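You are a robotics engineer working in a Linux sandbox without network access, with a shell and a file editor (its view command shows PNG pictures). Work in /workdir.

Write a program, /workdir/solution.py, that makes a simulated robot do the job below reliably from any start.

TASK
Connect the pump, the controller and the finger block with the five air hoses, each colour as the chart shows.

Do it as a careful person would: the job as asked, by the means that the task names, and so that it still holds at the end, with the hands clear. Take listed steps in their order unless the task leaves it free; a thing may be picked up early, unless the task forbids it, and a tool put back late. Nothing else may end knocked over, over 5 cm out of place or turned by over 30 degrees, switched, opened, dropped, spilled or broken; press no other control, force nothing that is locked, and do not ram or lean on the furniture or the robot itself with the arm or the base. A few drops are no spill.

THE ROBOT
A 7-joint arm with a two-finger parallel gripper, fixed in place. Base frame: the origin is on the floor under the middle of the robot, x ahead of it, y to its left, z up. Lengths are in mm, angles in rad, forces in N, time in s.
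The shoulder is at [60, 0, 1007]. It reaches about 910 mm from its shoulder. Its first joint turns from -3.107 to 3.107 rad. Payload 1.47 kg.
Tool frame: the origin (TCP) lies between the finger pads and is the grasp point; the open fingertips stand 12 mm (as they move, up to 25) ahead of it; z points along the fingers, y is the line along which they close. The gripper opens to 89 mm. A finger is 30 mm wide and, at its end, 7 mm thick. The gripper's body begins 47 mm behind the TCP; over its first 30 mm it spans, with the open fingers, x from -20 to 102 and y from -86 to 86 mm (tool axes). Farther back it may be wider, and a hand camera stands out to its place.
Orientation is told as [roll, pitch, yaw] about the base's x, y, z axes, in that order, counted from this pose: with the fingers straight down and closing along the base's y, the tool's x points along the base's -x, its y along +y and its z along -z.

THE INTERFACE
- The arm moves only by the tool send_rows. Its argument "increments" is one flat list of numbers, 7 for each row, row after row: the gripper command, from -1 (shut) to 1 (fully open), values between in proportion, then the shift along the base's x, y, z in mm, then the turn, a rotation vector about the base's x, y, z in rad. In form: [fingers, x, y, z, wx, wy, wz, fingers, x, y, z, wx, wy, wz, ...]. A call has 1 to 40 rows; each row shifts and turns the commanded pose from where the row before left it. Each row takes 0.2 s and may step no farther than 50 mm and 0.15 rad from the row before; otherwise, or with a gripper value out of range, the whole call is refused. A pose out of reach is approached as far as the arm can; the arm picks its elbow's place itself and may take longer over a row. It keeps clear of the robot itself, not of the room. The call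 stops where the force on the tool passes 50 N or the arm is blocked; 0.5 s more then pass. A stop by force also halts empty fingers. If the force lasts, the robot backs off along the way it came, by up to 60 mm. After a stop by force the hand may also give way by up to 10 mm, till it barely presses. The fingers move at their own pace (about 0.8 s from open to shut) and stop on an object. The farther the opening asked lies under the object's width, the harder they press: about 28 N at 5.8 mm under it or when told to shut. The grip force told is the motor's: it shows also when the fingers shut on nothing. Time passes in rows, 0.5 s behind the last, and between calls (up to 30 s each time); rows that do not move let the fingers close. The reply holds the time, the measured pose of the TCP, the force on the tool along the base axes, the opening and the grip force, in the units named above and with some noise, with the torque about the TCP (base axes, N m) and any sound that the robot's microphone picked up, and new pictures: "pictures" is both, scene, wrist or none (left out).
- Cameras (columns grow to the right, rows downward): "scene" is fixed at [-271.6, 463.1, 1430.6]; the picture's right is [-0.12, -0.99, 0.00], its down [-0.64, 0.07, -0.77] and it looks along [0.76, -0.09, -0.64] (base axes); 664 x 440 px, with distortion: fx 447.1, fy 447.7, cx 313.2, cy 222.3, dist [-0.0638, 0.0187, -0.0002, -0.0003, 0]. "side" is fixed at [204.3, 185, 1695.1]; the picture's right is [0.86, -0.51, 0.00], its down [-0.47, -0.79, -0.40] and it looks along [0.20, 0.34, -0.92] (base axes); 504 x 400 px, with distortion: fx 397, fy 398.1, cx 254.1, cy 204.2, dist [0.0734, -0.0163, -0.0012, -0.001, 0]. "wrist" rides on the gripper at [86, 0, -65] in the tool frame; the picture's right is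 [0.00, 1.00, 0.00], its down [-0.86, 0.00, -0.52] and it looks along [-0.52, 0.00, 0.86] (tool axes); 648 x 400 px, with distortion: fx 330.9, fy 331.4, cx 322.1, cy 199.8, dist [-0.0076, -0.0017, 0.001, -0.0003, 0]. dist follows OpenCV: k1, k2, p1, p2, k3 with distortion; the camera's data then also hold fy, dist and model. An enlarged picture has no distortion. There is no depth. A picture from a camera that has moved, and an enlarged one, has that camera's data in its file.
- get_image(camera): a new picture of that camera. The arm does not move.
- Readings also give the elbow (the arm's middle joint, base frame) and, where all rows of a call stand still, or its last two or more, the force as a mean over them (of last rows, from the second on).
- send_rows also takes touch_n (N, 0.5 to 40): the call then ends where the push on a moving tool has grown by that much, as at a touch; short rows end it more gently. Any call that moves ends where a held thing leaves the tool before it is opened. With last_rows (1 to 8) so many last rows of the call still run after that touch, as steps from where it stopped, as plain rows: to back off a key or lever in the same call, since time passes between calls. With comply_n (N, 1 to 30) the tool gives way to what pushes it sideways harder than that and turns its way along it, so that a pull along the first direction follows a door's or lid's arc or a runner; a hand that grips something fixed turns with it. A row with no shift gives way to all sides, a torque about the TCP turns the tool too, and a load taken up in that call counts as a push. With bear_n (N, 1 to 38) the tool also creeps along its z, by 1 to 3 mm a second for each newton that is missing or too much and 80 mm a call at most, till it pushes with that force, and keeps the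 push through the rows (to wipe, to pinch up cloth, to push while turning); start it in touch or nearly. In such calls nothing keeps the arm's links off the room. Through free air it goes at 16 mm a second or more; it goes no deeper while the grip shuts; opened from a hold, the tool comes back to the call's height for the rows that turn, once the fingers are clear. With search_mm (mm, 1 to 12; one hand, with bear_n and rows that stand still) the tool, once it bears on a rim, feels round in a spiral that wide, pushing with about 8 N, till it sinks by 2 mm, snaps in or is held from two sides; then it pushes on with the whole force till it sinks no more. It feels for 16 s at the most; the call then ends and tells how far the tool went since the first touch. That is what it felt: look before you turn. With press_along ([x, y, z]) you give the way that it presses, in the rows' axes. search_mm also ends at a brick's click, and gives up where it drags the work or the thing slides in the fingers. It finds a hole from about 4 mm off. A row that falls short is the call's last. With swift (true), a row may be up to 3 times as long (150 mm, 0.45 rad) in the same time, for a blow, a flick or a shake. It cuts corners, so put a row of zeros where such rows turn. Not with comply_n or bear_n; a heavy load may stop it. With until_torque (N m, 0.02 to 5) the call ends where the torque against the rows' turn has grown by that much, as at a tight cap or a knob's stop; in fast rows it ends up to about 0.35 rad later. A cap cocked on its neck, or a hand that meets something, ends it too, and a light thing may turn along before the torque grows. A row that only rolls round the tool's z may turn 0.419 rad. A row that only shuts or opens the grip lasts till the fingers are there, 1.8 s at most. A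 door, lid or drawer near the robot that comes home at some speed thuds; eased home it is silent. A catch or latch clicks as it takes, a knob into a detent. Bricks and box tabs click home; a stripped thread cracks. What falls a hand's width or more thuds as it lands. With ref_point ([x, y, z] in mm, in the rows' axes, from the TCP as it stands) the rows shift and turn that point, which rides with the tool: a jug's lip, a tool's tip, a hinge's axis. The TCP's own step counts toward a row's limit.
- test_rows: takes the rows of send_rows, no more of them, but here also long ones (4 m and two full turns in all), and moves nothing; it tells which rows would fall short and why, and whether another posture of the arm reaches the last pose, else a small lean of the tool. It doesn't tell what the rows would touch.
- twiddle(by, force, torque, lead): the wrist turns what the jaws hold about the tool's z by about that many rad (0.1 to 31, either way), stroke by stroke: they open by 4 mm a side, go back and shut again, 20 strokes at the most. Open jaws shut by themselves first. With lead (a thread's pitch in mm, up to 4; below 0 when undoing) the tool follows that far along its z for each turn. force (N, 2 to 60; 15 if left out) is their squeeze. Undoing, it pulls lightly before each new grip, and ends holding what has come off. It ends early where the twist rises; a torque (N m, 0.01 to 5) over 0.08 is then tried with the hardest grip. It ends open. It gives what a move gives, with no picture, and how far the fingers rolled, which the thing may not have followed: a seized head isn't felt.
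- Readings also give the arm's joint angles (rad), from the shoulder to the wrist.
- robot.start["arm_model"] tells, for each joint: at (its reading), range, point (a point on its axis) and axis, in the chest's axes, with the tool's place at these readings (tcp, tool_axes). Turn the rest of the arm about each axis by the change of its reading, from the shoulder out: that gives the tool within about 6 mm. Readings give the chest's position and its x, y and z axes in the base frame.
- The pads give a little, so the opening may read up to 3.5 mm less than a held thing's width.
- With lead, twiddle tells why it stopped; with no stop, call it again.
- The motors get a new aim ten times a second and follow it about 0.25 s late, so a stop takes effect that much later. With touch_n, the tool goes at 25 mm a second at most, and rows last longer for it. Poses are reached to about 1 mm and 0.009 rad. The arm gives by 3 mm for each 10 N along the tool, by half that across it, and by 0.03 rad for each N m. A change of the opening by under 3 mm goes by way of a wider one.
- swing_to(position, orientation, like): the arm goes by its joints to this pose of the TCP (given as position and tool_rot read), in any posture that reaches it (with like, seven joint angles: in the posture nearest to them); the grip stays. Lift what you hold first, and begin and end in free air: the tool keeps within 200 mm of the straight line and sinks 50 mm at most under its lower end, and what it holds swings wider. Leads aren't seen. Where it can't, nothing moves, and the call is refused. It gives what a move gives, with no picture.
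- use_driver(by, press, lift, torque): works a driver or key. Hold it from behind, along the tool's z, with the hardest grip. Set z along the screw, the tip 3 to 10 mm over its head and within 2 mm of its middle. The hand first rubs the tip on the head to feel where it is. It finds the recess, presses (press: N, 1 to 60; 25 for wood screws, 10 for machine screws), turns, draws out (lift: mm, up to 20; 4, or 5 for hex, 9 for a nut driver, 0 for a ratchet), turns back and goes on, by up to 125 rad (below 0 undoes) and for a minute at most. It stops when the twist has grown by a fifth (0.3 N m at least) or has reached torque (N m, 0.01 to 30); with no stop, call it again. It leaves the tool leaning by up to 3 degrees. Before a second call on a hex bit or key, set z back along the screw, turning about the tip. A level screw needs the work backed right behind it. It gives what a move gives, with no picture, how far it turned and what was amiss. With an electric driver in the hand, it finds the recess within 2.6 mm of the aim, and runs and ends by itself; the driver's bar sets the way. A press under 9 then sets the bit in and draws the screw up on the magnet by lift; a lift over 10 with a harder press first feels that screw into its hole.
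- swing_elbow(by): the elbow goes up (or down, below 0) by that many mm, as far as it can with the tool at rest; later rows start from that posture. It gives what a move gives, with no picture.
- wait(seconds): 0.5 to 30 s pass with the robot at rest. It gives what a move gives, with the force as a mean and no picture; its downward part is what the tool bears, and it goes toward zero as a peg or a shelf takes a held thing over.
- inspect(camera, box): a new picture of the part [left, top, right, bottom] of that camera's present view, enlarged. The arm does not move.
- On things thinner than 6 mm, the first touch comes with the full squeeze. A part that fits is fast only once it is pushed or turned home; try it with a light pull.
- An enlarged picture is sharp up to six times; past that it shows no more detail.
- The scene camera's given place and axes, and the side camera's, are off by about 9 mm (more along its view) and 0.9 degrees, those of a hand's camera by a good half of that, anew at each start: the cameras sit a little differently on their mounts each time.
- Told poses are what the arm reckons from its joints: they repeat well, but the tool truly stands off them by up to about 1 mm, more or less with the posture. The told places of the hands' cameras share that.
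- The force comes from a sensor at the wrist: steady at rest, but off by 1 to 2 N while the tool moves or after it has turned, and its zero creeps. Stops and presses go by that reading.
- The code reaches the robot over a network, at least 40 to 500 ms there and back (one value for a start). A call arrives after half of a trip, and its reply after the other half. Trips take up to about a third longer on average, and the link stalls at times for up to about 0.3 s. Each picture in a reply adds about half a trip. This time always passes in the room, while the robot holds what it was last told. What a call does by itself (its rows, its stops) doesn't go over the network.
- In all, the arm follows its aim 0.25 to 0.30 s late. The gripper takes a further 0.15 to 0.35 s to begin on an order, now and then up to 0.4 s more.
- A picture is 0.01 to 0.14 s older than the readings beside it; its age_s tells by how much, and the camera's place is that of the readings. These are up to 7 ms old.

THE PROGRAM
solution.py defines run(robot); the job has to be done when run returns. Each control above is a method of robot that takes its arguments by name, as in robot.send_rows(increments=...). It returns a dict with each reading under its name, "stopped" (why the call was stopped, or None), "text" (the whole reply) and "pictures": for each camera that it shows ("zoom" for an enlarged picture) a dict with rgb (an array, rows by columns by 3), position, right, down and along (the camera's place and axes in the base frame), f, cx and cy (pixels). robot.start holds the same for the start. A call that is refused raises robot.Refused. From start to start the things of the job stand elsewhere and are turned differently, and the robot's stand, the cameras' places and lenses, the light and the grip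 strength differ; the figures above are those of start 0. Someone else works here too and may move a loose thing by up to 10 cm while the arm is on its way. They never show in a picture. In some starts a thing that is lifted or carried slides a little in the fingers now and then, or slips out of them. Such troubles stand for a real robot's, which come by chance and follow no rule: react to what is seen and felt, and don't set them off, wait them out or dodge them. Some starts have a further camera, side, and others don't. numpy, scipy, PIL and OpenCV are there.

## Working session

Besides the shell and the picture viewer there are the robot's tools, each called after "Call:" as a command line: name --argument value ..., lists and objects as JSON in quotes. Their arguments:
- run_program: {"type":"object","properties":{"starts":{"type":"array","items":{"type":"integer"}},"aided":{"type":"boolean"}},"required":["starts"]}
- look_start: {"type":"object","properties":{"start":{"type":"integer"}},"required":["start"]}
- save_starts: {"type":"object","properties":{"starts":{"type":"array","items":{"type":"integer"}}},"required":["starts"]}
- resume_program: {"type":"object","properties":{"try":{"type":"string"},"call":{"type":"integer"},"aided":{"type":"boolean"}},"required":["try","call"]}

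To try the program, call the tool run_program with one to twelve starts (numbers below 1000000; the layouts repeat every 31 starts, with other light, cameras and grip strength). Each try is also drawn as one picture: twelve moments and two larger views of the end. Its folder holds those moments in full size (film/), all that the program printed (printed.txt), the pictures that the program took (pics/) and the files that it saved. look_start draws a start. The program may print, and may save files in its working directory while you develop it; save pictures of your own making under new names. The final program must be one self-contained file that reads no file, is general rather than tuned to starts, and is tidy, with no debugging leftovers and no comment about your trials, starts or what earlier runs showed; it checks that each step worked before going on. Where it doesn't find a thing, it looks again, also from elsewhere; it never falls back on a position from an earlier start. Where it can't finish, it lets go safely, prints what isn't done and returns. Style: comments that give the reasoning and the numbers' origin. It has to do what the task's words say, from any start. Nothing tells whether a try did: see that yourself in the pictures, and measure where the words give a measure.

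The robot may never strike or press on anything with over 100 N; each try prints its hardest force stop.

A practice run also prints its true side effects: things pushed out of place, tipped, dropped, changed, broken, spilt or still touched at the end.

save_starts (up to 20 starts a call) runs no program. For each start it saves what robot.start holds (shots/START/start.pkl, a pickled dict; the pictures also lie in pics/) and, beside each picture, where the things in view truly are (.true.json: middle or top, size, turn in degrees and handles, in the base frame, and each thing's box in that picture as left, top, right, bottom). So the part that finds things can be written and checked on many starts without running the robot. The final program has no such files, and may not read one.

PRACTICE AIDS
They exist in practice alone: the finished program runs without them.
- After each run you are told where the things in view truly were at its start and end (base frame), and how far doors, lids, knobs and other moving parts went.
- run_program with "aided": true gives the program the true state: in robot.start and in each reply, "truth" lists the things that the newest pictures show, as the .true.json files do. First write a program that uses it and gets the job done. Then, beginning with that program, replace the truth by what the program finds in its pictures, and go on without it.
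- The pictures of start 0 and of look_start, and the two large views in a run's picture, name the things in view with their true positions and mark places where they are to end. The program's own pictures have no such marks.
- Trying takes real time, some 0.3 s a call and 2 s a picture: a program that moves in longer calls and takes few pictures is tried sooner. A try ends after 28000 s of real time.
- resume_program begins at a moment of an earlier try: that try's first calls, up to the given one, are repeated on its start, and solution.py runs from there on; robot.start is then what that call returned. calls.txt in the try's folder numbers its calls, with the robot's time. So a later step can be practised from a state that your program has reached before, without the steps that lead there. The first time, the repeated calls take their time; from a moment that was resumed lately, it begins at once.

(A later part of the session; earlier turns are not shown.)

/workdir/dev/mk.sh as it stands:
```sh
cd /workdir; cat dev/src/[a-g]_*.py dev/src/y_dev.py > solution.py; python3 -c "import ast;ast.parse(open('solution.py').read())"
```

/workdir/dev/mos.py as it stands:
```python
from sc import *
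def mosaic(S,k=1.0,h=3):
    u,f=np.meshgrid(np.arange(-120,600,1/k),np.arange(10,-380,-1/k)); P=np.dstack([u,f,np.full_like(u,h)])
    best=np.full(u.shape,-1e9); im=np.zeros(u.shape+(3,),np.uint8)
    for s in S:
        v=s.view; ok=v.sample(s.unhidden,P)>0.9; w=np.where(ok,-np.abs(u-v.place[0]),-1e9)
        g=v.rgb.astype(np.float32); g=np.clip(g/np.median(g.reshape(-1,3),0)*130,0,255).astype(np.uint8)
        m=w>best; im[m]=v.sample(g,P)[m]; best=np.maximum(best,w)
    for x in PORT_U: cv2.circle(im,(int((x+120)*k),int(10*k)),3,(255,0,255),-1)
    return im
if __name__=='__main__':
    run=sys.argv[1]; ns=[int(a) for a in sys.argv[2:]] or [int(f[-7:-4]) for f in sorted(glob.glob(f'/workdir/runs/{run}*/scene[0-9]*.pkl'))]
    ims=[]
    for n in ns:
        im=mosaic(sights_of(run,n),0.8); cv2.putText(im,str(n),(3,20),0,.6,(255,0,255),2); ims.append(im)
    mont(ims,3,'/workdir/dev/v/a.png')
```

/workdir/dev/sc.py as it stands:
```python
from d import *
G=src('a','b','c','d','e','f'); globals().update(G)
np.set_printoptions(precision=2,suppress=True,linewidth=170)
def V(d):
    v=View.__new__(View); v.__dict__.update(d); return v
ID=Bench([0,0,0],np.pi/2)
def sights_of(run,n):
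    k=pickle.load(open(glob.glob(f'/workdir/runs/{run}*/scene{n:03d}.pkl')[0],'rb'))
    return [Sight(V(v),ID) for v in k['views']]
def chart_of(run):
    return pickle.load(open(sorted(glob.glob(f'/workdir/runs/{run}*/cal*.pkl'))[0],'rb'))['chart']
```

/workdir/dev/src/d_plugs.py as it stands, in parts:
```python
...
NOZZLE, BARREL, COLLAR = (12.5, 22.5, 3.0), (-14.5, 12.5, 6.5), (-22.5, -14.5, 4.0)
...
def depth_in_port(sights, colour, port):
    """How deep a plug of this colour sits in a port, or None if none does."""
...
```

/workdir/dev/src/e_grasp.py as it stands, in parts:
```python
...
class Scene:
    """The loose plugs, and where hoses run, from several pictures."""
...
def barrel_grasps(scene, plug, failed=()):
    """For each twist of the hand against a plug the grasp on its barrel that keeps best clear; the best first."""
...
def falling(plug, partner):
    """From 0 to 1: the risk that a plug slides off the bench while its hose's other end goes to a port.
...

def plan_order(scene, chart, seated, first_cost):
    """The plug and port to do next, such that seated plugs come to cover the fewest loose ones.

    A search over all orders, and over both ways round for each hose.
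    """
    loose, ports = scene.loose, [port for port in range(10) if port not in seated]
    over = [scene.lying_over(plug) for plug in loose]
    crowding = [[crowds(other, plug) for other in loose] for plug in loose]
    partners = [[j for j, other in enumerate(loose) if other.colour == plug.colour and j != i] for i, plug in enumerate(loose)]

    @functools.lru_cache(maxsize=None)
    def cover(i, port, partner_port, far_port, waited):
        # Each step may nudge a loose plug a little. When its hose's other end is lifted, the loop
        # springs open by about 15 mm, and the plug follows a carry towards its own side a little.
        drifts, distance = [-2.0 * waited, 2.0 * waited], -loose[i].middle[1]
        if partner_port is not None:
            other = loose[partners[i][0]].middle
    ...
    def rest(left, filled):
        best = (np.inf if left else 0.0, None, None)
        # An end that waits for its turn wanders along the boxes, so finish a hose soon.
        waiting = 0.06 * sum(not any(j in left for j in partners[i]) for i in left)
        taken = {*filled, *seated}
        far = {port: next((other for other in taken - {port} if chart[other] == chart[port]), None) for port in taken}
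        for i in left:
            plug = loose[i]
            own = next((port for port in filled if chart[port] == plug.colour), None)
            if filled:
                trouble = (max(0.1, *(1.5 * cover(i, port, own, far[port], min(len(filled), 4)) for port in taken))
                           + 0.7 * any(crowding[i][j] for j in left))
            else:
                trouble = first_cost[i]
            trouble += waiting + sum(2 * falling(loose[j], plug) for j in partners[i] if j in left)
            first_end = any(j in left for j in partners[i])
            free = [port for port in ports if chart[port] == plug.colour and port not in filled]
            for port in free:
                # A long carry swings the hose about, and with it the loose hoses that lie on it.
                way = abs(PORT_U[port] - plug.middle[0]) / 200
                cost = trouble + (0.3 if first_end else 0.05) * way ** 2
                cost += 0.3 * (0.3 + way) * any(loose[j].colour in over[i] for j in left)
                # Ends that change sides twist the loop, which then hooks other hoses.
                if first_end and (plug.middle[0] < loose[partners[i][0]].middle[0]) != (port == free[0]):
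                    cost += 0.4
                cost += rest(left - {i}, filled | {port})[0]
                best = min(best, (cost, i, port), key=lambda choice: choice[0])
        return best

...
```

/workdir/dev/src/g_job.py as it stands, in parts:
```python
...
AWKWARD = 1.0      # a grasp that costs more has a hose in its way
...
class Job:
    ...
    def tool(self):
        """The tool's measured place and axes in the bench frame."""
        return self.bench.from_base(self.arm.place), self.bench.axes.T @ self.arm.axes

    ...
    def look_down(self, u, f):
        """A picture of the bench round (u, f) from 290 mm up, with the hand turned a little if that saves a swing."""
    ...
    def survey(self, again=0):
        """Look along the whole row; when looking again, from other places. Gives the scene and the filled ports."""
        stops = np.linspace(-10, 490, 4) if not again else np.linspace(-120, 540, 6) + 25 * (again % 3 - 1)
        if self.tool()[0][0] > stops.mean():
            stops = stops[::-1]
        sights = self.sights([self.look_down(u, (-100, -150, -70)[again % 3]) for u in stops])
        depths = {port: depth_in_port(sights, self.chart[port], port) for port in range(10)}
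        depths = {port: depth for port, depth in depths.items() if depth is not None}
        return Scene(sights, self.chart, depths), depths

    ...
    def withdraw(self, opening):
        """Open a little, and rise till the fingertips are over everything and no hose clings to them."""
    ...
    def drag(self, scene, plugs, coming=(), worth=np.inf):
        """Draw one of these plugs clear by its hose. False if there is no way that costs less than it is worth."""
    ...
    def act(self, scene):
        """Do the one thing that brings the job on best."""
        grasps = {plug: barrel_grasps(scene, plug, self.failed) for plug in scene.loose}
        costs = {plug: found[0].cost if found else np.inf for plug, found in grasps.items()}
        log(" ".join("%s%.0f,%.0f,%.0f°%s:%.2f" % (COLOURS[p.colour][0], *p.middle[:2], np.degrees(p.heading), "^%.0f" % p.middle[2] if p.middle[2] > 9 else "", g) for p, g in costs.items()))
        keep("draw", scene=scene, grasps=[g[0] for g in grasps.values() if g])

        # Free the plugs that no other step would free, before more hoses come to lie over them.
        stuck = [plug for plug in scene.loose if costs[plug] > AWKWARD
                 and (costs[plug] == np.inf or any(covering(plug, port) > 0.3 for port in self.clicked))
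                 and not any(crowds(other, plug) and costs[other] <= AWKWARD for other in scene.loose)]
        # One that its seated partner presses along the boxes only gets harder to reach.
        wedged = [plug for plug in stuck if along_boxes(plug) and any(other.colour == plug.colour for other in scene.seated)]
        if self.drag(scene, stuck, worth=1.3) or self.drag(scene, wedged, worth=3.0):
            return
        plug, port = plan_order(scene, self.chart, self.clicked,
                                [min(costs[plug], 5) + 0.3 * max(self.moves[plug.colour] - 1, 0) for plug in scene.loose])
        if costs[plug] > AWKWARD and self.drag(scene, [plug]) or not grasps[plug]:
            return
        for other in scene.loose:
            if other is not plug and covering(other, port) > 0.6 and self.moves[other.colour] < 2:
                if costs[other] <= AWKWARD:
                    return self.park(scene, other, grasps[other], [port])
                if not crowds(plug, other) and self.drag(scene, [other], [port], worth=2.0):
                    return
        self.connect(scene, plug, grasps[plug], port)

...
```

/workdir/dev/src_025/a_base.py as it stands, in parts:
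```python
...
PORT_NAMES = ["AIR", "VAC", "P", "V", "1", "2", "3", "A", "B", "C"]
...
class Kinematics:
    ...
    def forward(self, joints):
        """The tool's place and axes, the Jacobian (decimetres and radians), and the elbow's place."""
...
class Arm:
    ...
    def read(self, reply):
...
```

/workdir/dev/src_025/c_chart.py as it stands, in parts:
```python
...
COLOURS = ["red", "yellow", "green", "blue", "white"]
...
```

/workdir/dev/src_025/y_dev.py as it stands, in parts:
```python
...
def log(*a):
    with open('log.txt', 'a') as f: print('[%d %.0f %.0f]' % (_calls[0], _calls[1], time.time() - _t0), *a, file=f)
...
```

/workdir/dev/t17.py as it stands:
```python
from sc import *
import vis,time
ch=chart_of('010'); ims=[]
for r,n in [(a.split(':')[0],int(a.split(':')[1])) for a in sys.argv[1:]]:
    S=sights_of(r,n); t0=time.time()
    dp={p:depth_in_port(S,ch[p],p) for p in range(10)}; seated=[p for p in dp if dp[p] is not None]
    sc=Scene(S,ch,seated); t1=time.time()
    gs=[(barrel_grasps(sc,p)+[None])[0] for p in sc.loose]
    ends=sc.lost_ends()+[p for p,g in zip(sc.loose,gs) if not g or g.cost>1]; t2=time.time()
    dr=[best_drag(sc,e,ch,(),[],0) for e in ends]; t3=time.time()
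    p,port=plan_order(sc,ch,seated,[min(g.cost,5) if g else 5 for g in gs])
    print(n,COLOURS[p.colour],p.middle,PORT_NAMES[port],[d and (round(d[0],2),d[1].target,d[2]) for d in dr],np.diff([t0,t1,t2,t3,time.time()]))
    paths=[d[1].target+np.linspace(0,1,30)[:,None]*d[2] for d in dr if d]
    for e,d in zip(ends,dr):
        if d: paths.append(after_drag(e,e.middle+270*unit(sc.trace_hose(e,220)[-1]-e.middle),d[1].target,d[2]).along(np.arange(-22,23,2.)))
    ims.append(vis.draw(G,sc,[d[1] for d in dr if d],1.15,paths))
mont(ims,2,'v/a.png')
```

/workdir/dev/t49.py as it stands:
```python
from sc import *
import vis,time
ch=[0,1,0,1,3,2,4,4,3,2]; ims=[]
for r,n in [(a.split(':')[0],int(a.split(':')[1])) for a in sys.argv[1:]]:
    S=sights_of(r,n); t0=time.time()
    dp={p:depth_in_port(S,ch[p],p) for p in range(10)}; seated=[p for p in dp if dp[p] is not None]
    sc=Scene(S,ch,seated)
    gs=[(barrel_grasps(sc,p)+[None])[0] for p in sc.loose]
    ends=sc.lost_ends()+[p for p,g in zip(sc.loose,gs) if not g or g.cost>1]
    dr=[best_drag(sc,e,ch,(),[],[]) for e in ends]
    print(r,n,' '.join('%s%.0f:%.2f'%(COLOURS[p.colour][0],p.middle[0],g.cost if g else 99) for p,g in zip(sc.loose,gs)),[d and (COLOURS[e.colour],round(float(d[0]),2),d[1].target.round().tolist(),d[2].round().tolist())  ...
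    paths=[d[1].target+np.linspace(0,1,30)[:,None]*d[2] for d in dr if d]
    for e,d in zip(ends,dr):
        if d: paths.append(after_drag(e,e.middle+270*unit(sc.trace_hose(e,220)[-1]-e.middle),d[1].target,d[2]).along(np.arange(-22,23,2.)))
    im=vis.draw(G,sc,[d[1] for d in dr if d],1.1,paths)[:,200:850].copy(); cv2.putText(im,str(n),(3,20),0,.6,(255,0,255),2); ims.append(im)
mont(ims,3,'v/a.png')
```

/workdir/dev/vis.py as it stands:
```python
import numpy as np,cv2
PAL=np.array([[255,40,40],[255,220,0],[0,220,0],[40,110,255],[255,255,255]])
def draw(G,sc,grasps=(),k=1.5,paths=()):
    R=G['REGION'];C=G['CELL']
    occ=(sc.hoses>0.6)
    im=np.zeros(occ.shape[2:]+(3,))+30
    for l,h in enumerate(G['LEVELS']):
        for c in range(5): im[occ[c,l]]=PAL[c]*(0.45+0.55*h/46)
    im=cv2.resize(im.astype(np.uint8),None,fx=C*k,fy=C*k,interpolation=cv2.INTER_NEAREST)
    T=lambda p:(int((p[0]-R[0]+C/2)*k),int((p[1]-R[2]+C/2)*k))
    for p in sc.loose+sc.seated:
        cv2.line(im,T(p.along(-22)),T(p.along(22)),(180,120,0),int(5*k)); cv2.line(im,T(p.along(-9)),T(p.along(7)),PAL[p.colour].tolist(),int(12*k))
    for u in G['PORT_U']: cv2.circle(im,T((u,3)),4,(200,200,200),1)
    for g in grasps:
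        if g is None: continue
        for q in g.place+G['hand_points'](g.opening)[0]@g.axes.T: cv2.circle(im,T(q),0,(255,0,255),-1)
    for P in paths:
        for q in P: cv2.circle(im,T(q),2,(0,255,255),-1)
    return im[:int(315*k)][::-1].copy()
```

View /workdir/dev/v/a.png

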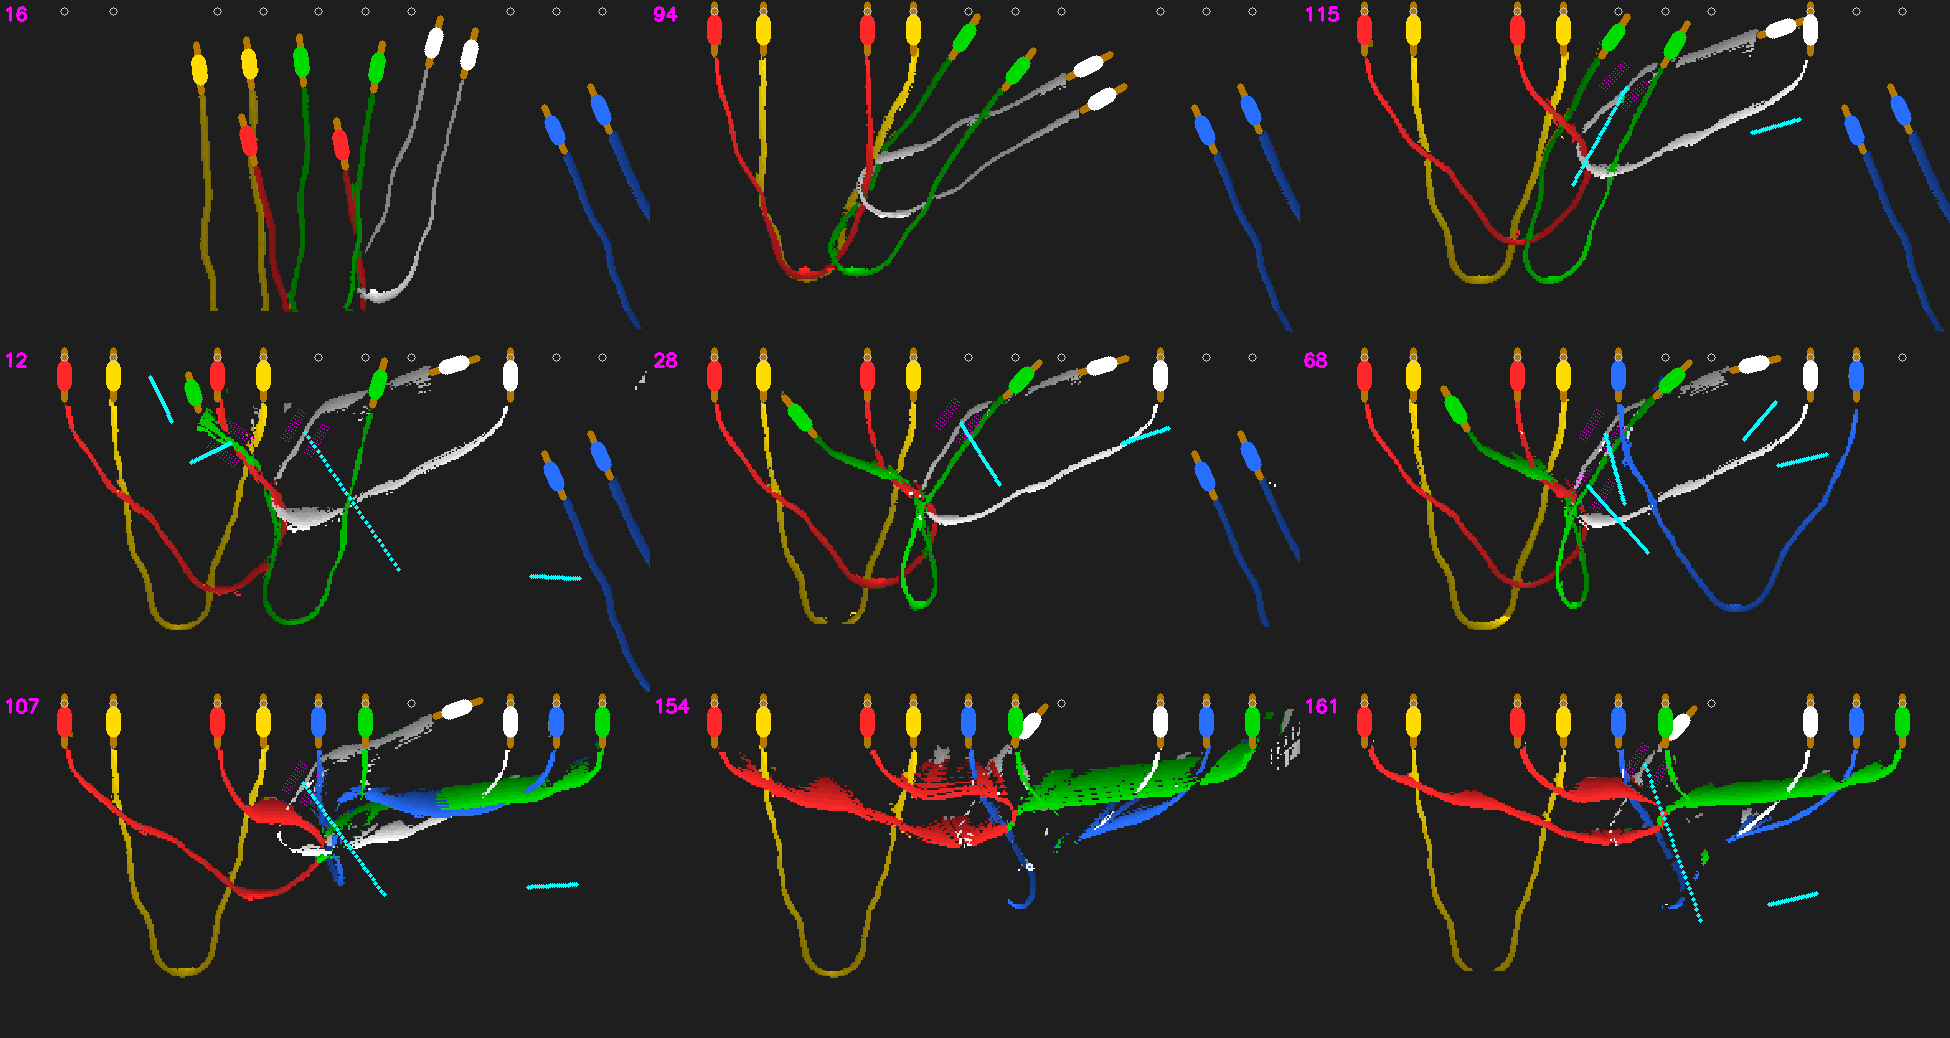

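```bash
cd /workdir/dev; python3 - <<'E'
p='src/e_grasp.py'; s=open(p).read()
s=s.replace('''def plan_order(''','''def wedging(plug, partner):
    """From 0 to 1: the risk that a slanting plug gets too near the boxes while its hose's other end goes to a port.

    It follows about half of that end's way forward. The hand is 66 mm wide to either side, and twists by 0.4 rad.
    """
    left = max(-plug.middle[1] + 0.55 * (partner.middle[1] + NOZZLE[0]), NOZZLE[1] * plug.axis[1])
    return float(np.clip((12 + 66 * np.sin(np.clip(abs(plug.heading) - 0.4, 0, np.pi / 2)) - left) / 25, 0, 1))


def plan_order(''')
s=s.replace("""            trouble += waiting + sum(2 * falling(loose[j], plug) for j in partners[i] if j in left)
""","""            trouble += waiting + sum(risks[i][j] for j in partners[i] if j in left)
""")
s=s.replace("""    partners = [[j for j""","""    risks = [[2 * falling(other, plug) + 1.5 * wedging(other, plug) for other in loose] for plug in loose]
    partners = [[j for j""")
open(p,'w').write(s)
E
python3 t17.py 2>/dev/null; cat > t50.py <<'E'
from sc import *
ch=[0,1,0,1,3,2,4,4,3,2]
for r,n in [(a.split(':')[0],int(a.split(':')[1])) for a in sys.argv[1:]]:
    S=sights_of(r,n)
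    dp={p:depth_in_port(S,ch[p],p) for p in range(10)}; seated=[p for p in dp if dp[p] is not None]
    sc=Scene(S,ch,seated); gs=[(barrel_grasps(sc,p)+[None])[0] for p in sc.loose]
    p,port=plan_order(sc,ch,seated,[min(g.cost,5) if g else 5 for g in gs])
    print(r,n,' '.join('%s%.0f,%.0f:%.2f'%(COLOURS[p.colour][0],*p.middle[:2],g.cost if g else 99) for p,g in zip(sc.loose,gs)),'=>',COLOURS[p.colour],round(p.middle[0]),PORT_NAMES[port])
E
python3 t50.py 025_start114:16 025_start114:34 025_start114:53 025_start114:73 025_start114:94 025_start114:115
cat > hook.py <<'E'
_work=Job.work
def work(self):
    self.arm.opening=0; self.withdraw(13); log('free',self.tool()[0].round(),self.arm.force); _work(self)
Job.work=work
E
echo "[0,1,2,3,4,5,7,8,9]" > clicked.txt; echo 1500 > cap.txt; cd ..; sh dev/mk.sh; python3 -c "import solution"
```

```text
025_start114 16 r251,-117:0.97 r167,-114:0.23 g284,-47:0.10 g215,-41:0.10 b487,-85:0.10 b445,-104:0.10 w336,-25:0.13 w368,-35:0.11 y122,-49:0.11 y168,-44:0.11 => yellow 122 VAC
025_start114 34 r251,-117:0.90 r163,-114:0.43 g215,-42:0.11 g284,-47:0.10 b487,-85:0.10 b445,-104:0.10 w336,-24:0.11 w368,-35:0.13 y184,-45:0.11 => red 163 AIR
025_start114 53 r259,-87:0.43 g287,-48:0.34 g221,-28:0.59 b487,-86:0.10 b445,-104:0.10 w344,-27:0.24 w367,-57:0.10 y190,-40:0.23 => red 259 P
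025_start114 73 g277,-48:0.10 g227,-20:99.00 b445,-104:0.10 b487,-85:0.10 w353,-75:0.11 w339,-45:0.53 y190,-40:0.39 => yellow 190 V
025_start114 94 g276,-49:0.11 g227,-20:0.30 b445,-104:0.10 b487,-85:0.10 w341,-46:0.50 w353,-76:0.21 => green 227 2
025_start114 115 g227,-19:0.42 g282,-26:0.70 b487,-86:0.10 b445,-104:0.10 w379,-12:99.00 => blue 445 B
```

Call:
resume_program --try "026_start114" --call 274

```text
start 114: the program ran to its end; ended at 1583 s after 262 calls; force stops 0; side effects: none; picture: runs/028_start114/film.png
truly, at the start (base frame, mm): red air hose middle [326.0, -6.0, 745.0]; red hose plug middle [461.0, 55.0, 752.0], turned -75.0 degrees; red hose plug middle [457.0, -29.0, 747.0], turned -81.0 degrees; yellow air hose middle [394.0, 69.0, 743.0]; yellow hose plug middle [527.0, 100.0, 746.0], turned -84.0 degrees; yellow hose plug middle [532.0, 55.0, 746.0], turned -84.0 degrees; blue air hose middle [356.0, -299.0, 743.0]; blue hose plug middle [471.0, -223.0, 746.0], turned -66.0 degrees; blue hose plug middle [490.0, -265.0, 746.0], turned -66.0 degrees; green air hose middle [395.0, -18.0, 746.0]; green hose plug middle [533.0, 7.0, 746.0], turned -86.0 degrees; green hose plug middle [527.0, -62.0, 746.0], turned -101.0 degrees; white air hose middle [415.0, -93.0, 748.0]; white hose plug middle [550.0, -114.0, 746.0], turned -105.0 degrees; white hose plug middle [540.0, -146.0, 747.0], turned -106.0 degrees; vent riser middle [478.0, 450.0, 775.0], turned -90.0 degrees
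truly, at the end (base frame, mm): red air hose middle [461.0, 89.0, 776.0]; red hose plug middle [563.0, 222.0, 785.0], turned -88.0 degrees; red hose plug middle [562.0, 83.0, 785.0], turned -88.0 degrees; yellow air hose middle [432.0, 113.0, 761.0]; yellow hose plug middle [563.0, 178.0, 785.0], turned -90.0 degrees; yellow hose plug middle [563.0, 41.0, 784.0], turned -91.0 degrees; blue air hose middle [457.0, -90.0, 775.0]; blue hose plug middle [562.0, -9.0, 785.0], turned -89.0 degrees; blue hose plug middle [563.0, -224.0, 785.0], turned -92.0 degrees; green air hose middle [474.0, -109.0, 776.0]; green hose plug middle [563.0, -266.0, 785.0], turned 79.0 degrees; green hose plug middle [562.0, -51.0, 784.0], turned -89.0 degrees; white air hose middle [461.0, -100.0, 770.0]; white hose plug middle [488.0, -210.0, 747.0], turned -172.0 degrees; white hose plug middle [563.0, -182.0, 785.0], turned -92.0 degrees; vent riser middle [478.0, 450.0, 775.0], turned -90.0 degrees
Not done: no way was found to get the remaining plugs in. Not connected: 3
```

```bash
cd /workdir; grep -v "swing\|in ports" runs/028_start114/log.txt | cut -c1-170 | head -120
```

```text
[3 790 50] caught [ 246. -115.  106.] [-1.3  3.  -2.9]
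[5 794 58] free [238. -97. 126.] [ 0.2 -0.3  0.1]
[9 804 70] w359,-1,-45°:inf
[9 804 73] == drag white by [-60. -52.   0.] at [279. -70.   2.] cost 3.06
[12 817 90] blocked on the way down [276.9 -66.9  50.3]
[22 844 127] w362,-3,-41°:inf
[22 844 128] == drag white by [ -23. -148.    0.] at [293. -64.   2.] cost 2.60
[25 861 153] down: touched True short 0.8 bite 1.5 [-0.2  0.1  0.8]
[27 864 162] width 4.3
[39 898 236] w425,-95,-78°:2.20
[39 898 237] == drag white by [-59. -28.   0.] at [ 273. -111.    2.] cost 4.48
[42 913 262] down: touched True short 10.7 bite 1.5 [ 1.1  5.1 10.7]
[53 941 299] w436,-92,-79°:2.86
[53 941 300] == drag white by [-146.   36.    0.] at [ 296. -107.    2.] cost 5.36
[56 955 316] down: touched True short 4.2 bite 1.5 [0.  0.5 4.2]
[65 976 348] w435,-92,-78°:3.11
[65 976 349] == drag white by [ 24. -76.   0.] at [ 330. -106.    2.] cost 8.41
[74 1001 375] w435,-92,-80°:2.04
[74 1001 376] == drag white by [-146.   36.    0.] at [ 294. -107.    2.] cost 5.29
[77 1015 395] down: touched True short 3.6 bite 1.5 [0.8 1.4 3.6]
[87 1037 419] w434,-91,-78°:2.74
[87 1037 420] == drag white by [-146.   36.    0.] at [ 294. -106.    2.] cost 6.40
[90 1050 437] down: touched True short 3.5 bite 1.5 [0.2 1.4 3.5]
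[98 1069 462] w434,-92,-76°:3.28
[98 1069 463] == drag white by [-145.   37.    0.] at [ 296. -105.    2.] cost 6.72
[107 1097 492] w434,-91,-78°:2.20
[107 1097 493] == drag white by [-149.  -15.    0.] at [ 288. -106.    2.] cost 6.23
[117 1128 523] w433,-91,-78°:2.74
[117 1128 524] == drag white by [-146.   36.    0.] at [ 293. -107.    2.] cost 7.36
[120 1142 543] down: touched True short 3.3 bite 1.5 [-0.3  0.3  3.3]
[129 1163 574] w433,-91,-78°:3.33
[129 1163 575] == drag white by [-65.  -8.   0.] at [ 340. -103.    2.] cost 8.06
[138 1190 603] w433,-91,-80°:2.19
[138 1190 604] == drag white by [-44. -48.   0.] at [ 310. -107.    2.] cost 7.06
[141 1206 621] down: touched True short 5.0 bite 1.5 [0.9 2.3 5. ]
[150 1226 648] w432,-90,-79°:2.58
[150 1226 650] == drag white by [-58. -30.   0.] at [ 310. -106.    2.] cost 7.83
[153 1242 667] down: touched True short 5.5 bite 1.5 [0.8 1.9 5.5]
[162 1262 697] == drag white by [63. 18.  0.] at [ 285. -103.    2.] cost 5.80
[180 1320 758] == drag white by [-49. -43.   0.] at [ 274. -156.   46.] cost 3.14
[196 1372 816] == drag white by [ 79. -10.   0.] at [ 269. -159.   46.] cost 3.27
[215 1430 879] == drag white by [62. 19.  0.] at [ 303. -104.    2.] cost 6.84
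[218 1446 894] down: touched True short 5.4 bite 1.5 [-0.4 -0.1  5.4]
[233 1488 949] == drag white by [65.  7.  0.] at [ 327. -140.   46.] cost 3.81
[249 1539 1001] == drag white by [65.  6.  0.] at [ 315. -146.   46.] cost 3.63
[262 1582 1044] end
```

```bash
cd /workdir/dev; python3 mos.py 028_start114 9 22 39 162 196 249; cp v/a.png v/b.png; python3 t49.py 028_start114:39 028_start114:74 028_start114:162;  python3 -c "
import cv2,numpy as np
a,b=cv2.imread('v/b.png'),cv2.imread('v/a.png'); w=max(a.shape[1],b.shape[1])
cv2.imwrite('v/a.png',np.vstack([np.pad(x,((0,0),(0,w-x.shape[1]),(0,0))) for x in (a,b)]))"
```

```text
028_start114 39 w425:2.20 [('white', 4.44, [273.0, -111.0, 2.0], [-59.0, -28.0, 0.0])] 4.6s
028_start114 74 w435:2.04 [('white', 4.63, [294.0, -107.0, 2.0], [-146.0, 36.0, 0.0])] 2.4s
028_start114 162  [('white', 2.92, [291.0, -103.0, 2.0], [62.0, 18.0, 0.0])] 6.1s
```

View /workdir/dev/v/a.png

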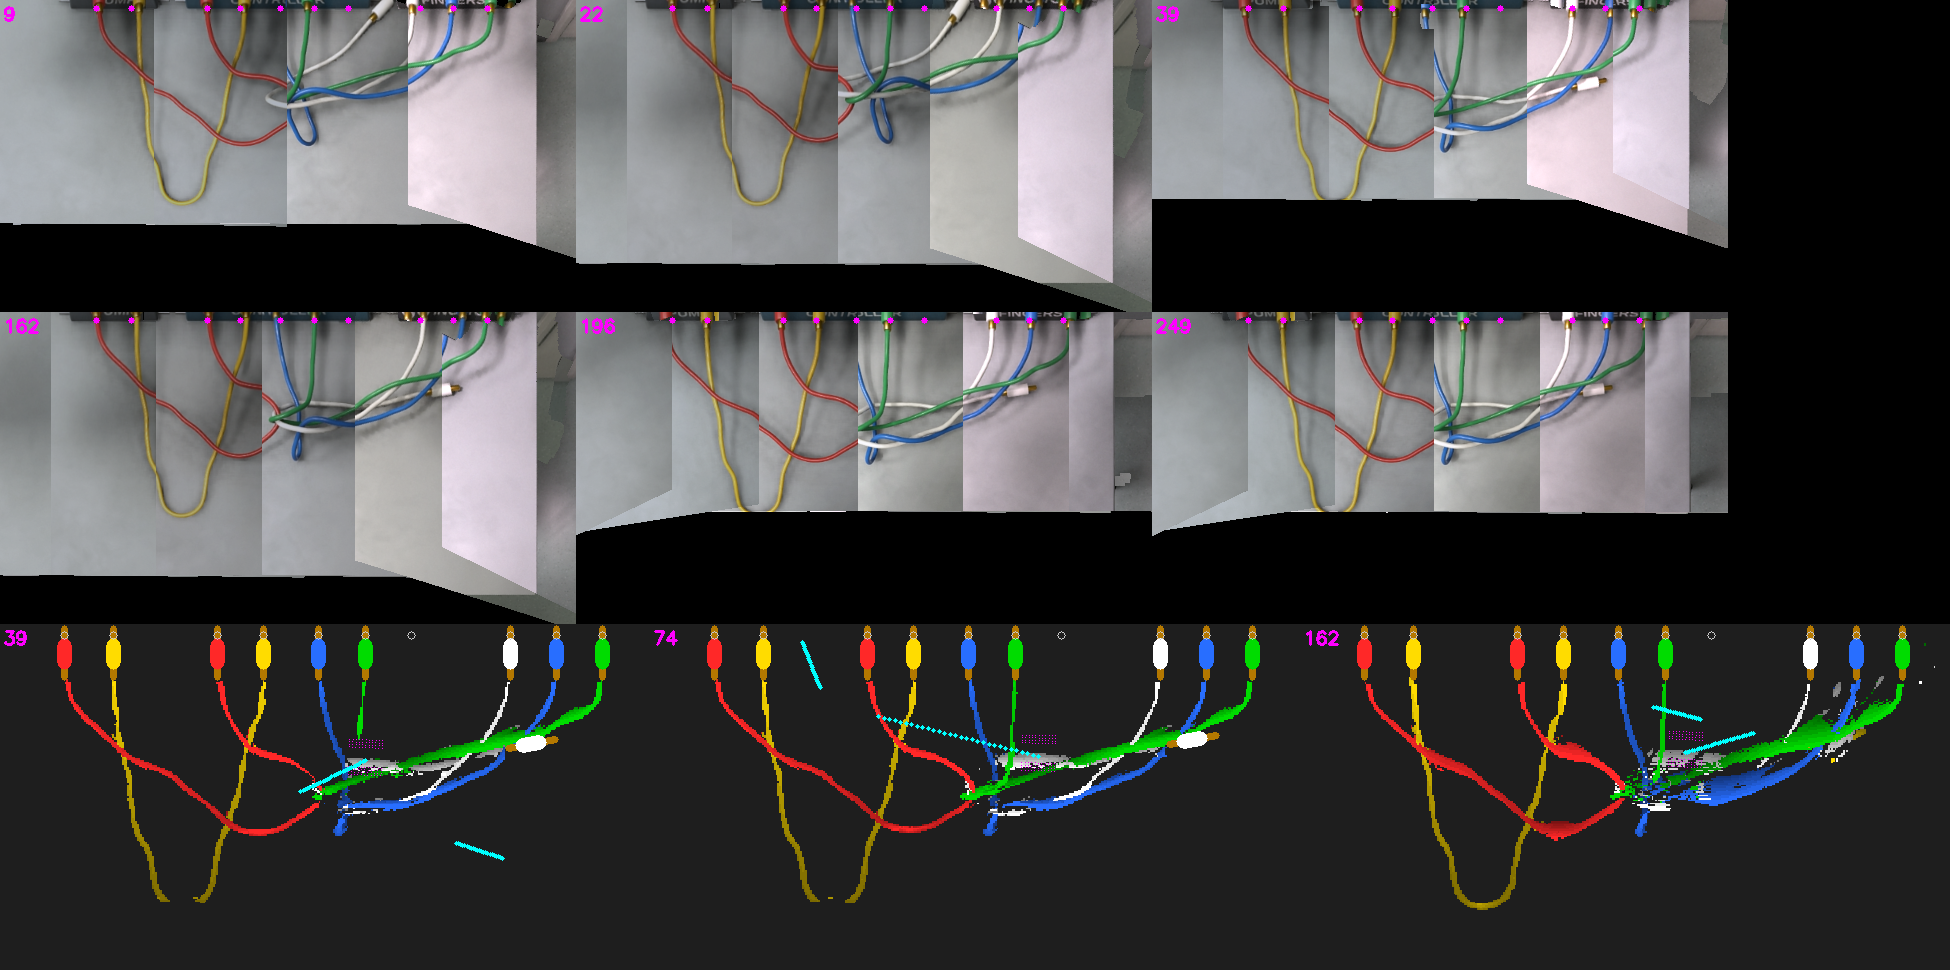

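```bash
cd /workdir/dev; rm -f hook.py; python3 - <<'E'
p='src/g_job.py'; s=open(p).read()
s=s.replace("""        if costs[plug] > AWKWARD and self.drag(scene, [plug]) or not grasps[plug]:
""","""        # Pushing past a hose is worth a try where a drag would be still more awkward.
        if costs[plug] > AWKWARD and self.drag(scene, [plug], worth=costs[plug] + 1.5) or not grasps[plug]:
""")
s=s.replace("""        sights = self.sights([self.look_down(u, (-100, -150, -70)[again % 3]) for u in stops])
""","""        # Looks that also differ across the row tell the height of hoses that run along it.
        across = ((-100, -60), (-150, -90), (-70, -120))[again % 3] if again else (-100,)
        sights = self.sights([self.look_down(u, f) for u, f in zip(stops, itertools.cycle(across))])
""")
open(p,'w').write(s)
E
cd ..; sh dev/mk.sh; python3 -c "import solution"; echo 900 > dev/cap.txt; sed -n 312,314p runs/028_start114/calls.txt
```

```text
312 895.9 s send_rows
313 897.9 s send_rows
314 907.0 s send_rows
```

Call:
resume_program --try "028_start114" --call 313

```text
start 114: the program ran to its end; ended at 1210 s after 102 calls; force stops 0; side effects: none; picture: runs/029_start114/film.png
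truly, at the start (base frame, mm): red air hose middle [326.0, -6.0, 745.0]; red hose plug middle [461.0, 55.0, 752.0], turned -75.0 degrees; red hose plug middle [457.0, -29.0, 747.0], turned -81.0 degrees; yellow air hose middle [394.0, 69.0, 743.0]; yellow hose plug middle [527.0, 100.0, 746.0], turned -84.0 degrees; yellow hose plug middle [532.0, 55.0, 746.0], turned -84.0 degrees; blue air hose middle [356.0, -299.0, 743.0]; blue hose plug middle [471.0, -223.0, 746.0], turned -66.0 degrees; blue hose plug middle [490.0, -265.0, 746.0], turned -66.0 degrees; green air hose middle [395.0, -18.0, 746.0]; green hose plug middle [533.0, 7.0, 746.0], turned -86.0 degrees; green hose plug middle [527.0, -62.0, 746.0], turned -101.0 degrees; white air hose middle [415.0, -93.0, 748.0]; white hose plug middle [550.0, -114.0, 746.0], turned -105.0 degrees; white hose plug middle [540.0, -146.0, 747.0], turned -106.0 degrees; vent riser middle [478.0, 450.0, 775.0], turned -90.0 degrees
truly, at the end (base frame, mm): red air hose middle [458.0, 95.0, 774.0]; red hose plug middle [563.0, 222.0, 785.0], turned -88.0 degrees; red hose plug middle [562.0, 83.0, 785.0], turned -89.0 degrees; yellow air hose middle [432.0, 114.0, 761.0]; yellow hose plug middle [563.0, 178.0, 785.0], turned -90.0 degrees; yellow hose plug middle [563.0, 41.0, 784.0], turned -91.0 degrees; blue air hose middle [456.0, -72.0, 764.0]; blue hose plug middle [562.0, -9.0, 784.0], turned -90.0 degrees; blue hose plug middle [444.0, -246.0, 750.0], turned -73.0 degrees; green air hose middle [479.0, -103.0, 788.0]; green hose plug middle [563.0, -266.0, 785.0], turned -93.0 degrees; green hose plug middle [562.0, -50.0, 785.0], turned -92.0 degrees; white air hose middle [473.0, -79.0, 769.0]; white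 hose plug middle [562.0, -93.0, 784.0], turned -92.0 degrees; white hose plug middle [562.0, -182.0, 784.0], turned -92.0 degrees
dev cap
```

```bash
cd /workdir; grep -v "swing\|in ports" runs/029_start114/log.txt | cut -c1-170 | head -80
```

```text
[5 912 254] w424,-95,-78°:2.90
[5 912 256] == white 424 -> 3
[7 923 267] hover [0.2 0.1 0. ] 0.0 score 0.39 -0.07
[9 930 284] down: touched True short -0.7 bite 6.5 [ 0.5  0.1 -0.7]
[11 934 293] width 13.0
[12 939 321] HEARD pop, pop
[13 939 325] held [ 3.19  0.74 -5.96] [0.    0.097 0.008] 0.46 port [ 0.    0.   -0.37] 0.91
[16 948 360] aligned [ 0.7 -3.2  0.1] level -0.39 touch [ 0.3  4.  -0.3] [-0.1 -4.2 -0.8]
[17 950 372] push: depth 10.2 [0.1 0.2 1.2] ['snap'] True
[18 953 381] pull 5.3 N, back 0.9
[32 989 496] g454,-26,-43°:0.64
[32 989 496] == green 454 -> C
[34 1008 548] hover [ 0.9 -0.2  0. ] 0.0 score 0.40 0.64
[35 1012 562] blocked on the way down [450.5 -39.2  42.2]
[43 1032 589] g454,-25,-45°:inf b435,-14,-70°^26:inf
[43 1032 589] == drag green by [ 38. -32.   0.] at [414. -58.  19.] cost 1.23
[46 1050 610] blocked on the way down [415.9 -61.7  54.5]
[55 1072 641] g455,-27,-45°:inf b437,-24,-53°^17:inf
[55 1072 642] == drag green by [ 40. -30.   0.] at [421. -59.  10.] cost 1.16
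[58 1088 664] down: touched False short 0.9 bite 7.0 [0.9 0.7 0.9]
[59 1090 670] width 4.0
[71 1119 725] g469,-81,-63°:0.12 b453,-32,-57°^17:inf
[71 1119 726] == green 469 -> C
[72 1128 737] hover [-0.3  0.1  0. ] -0.02 score 0.58 0.58
[74 1136 745] down: touched True short 0.4 bite 6.3 [-0.4  0.4  0.4]
[76 1139 749] width 13.0
[78 1144 770] held [ 2.3   0.85 -0.93] [ 0.    -0.026 -0.001] 0.77 port [ 0.13  0.   -0.31] 0.91
[80 1150 793] aligned [-0.  -3.  -0.1] level -0.24 touch [ 0.1  5.  -0.3] [-0.1 -0.8 -0.1]
[81 1153 798] push: depth 11.1 [ -1.4 -11.6   2.6] ['snap'] False
[82 1156 801] pull 3.3 N, back 0.1
[90 1172 820] b453,-31,-61°^17:inf
[90 1172 822] == drag blue by [-17. -63.   0.] at [344. -60.  32.] cost 2.15
[93 1186 838] down: touched False short 0.0 bite 7.0 [0.6 0.4 0. ]
[94 1188 842] width 4.0
[99 1202 892] caught [ 328. -122.  125.] [ 0.9  1.4 -1.3]
[103 1210 903] end
```

```bash
cd /workdir; echo 2400 > dev/cap.txt
```

```text
(no output)
```

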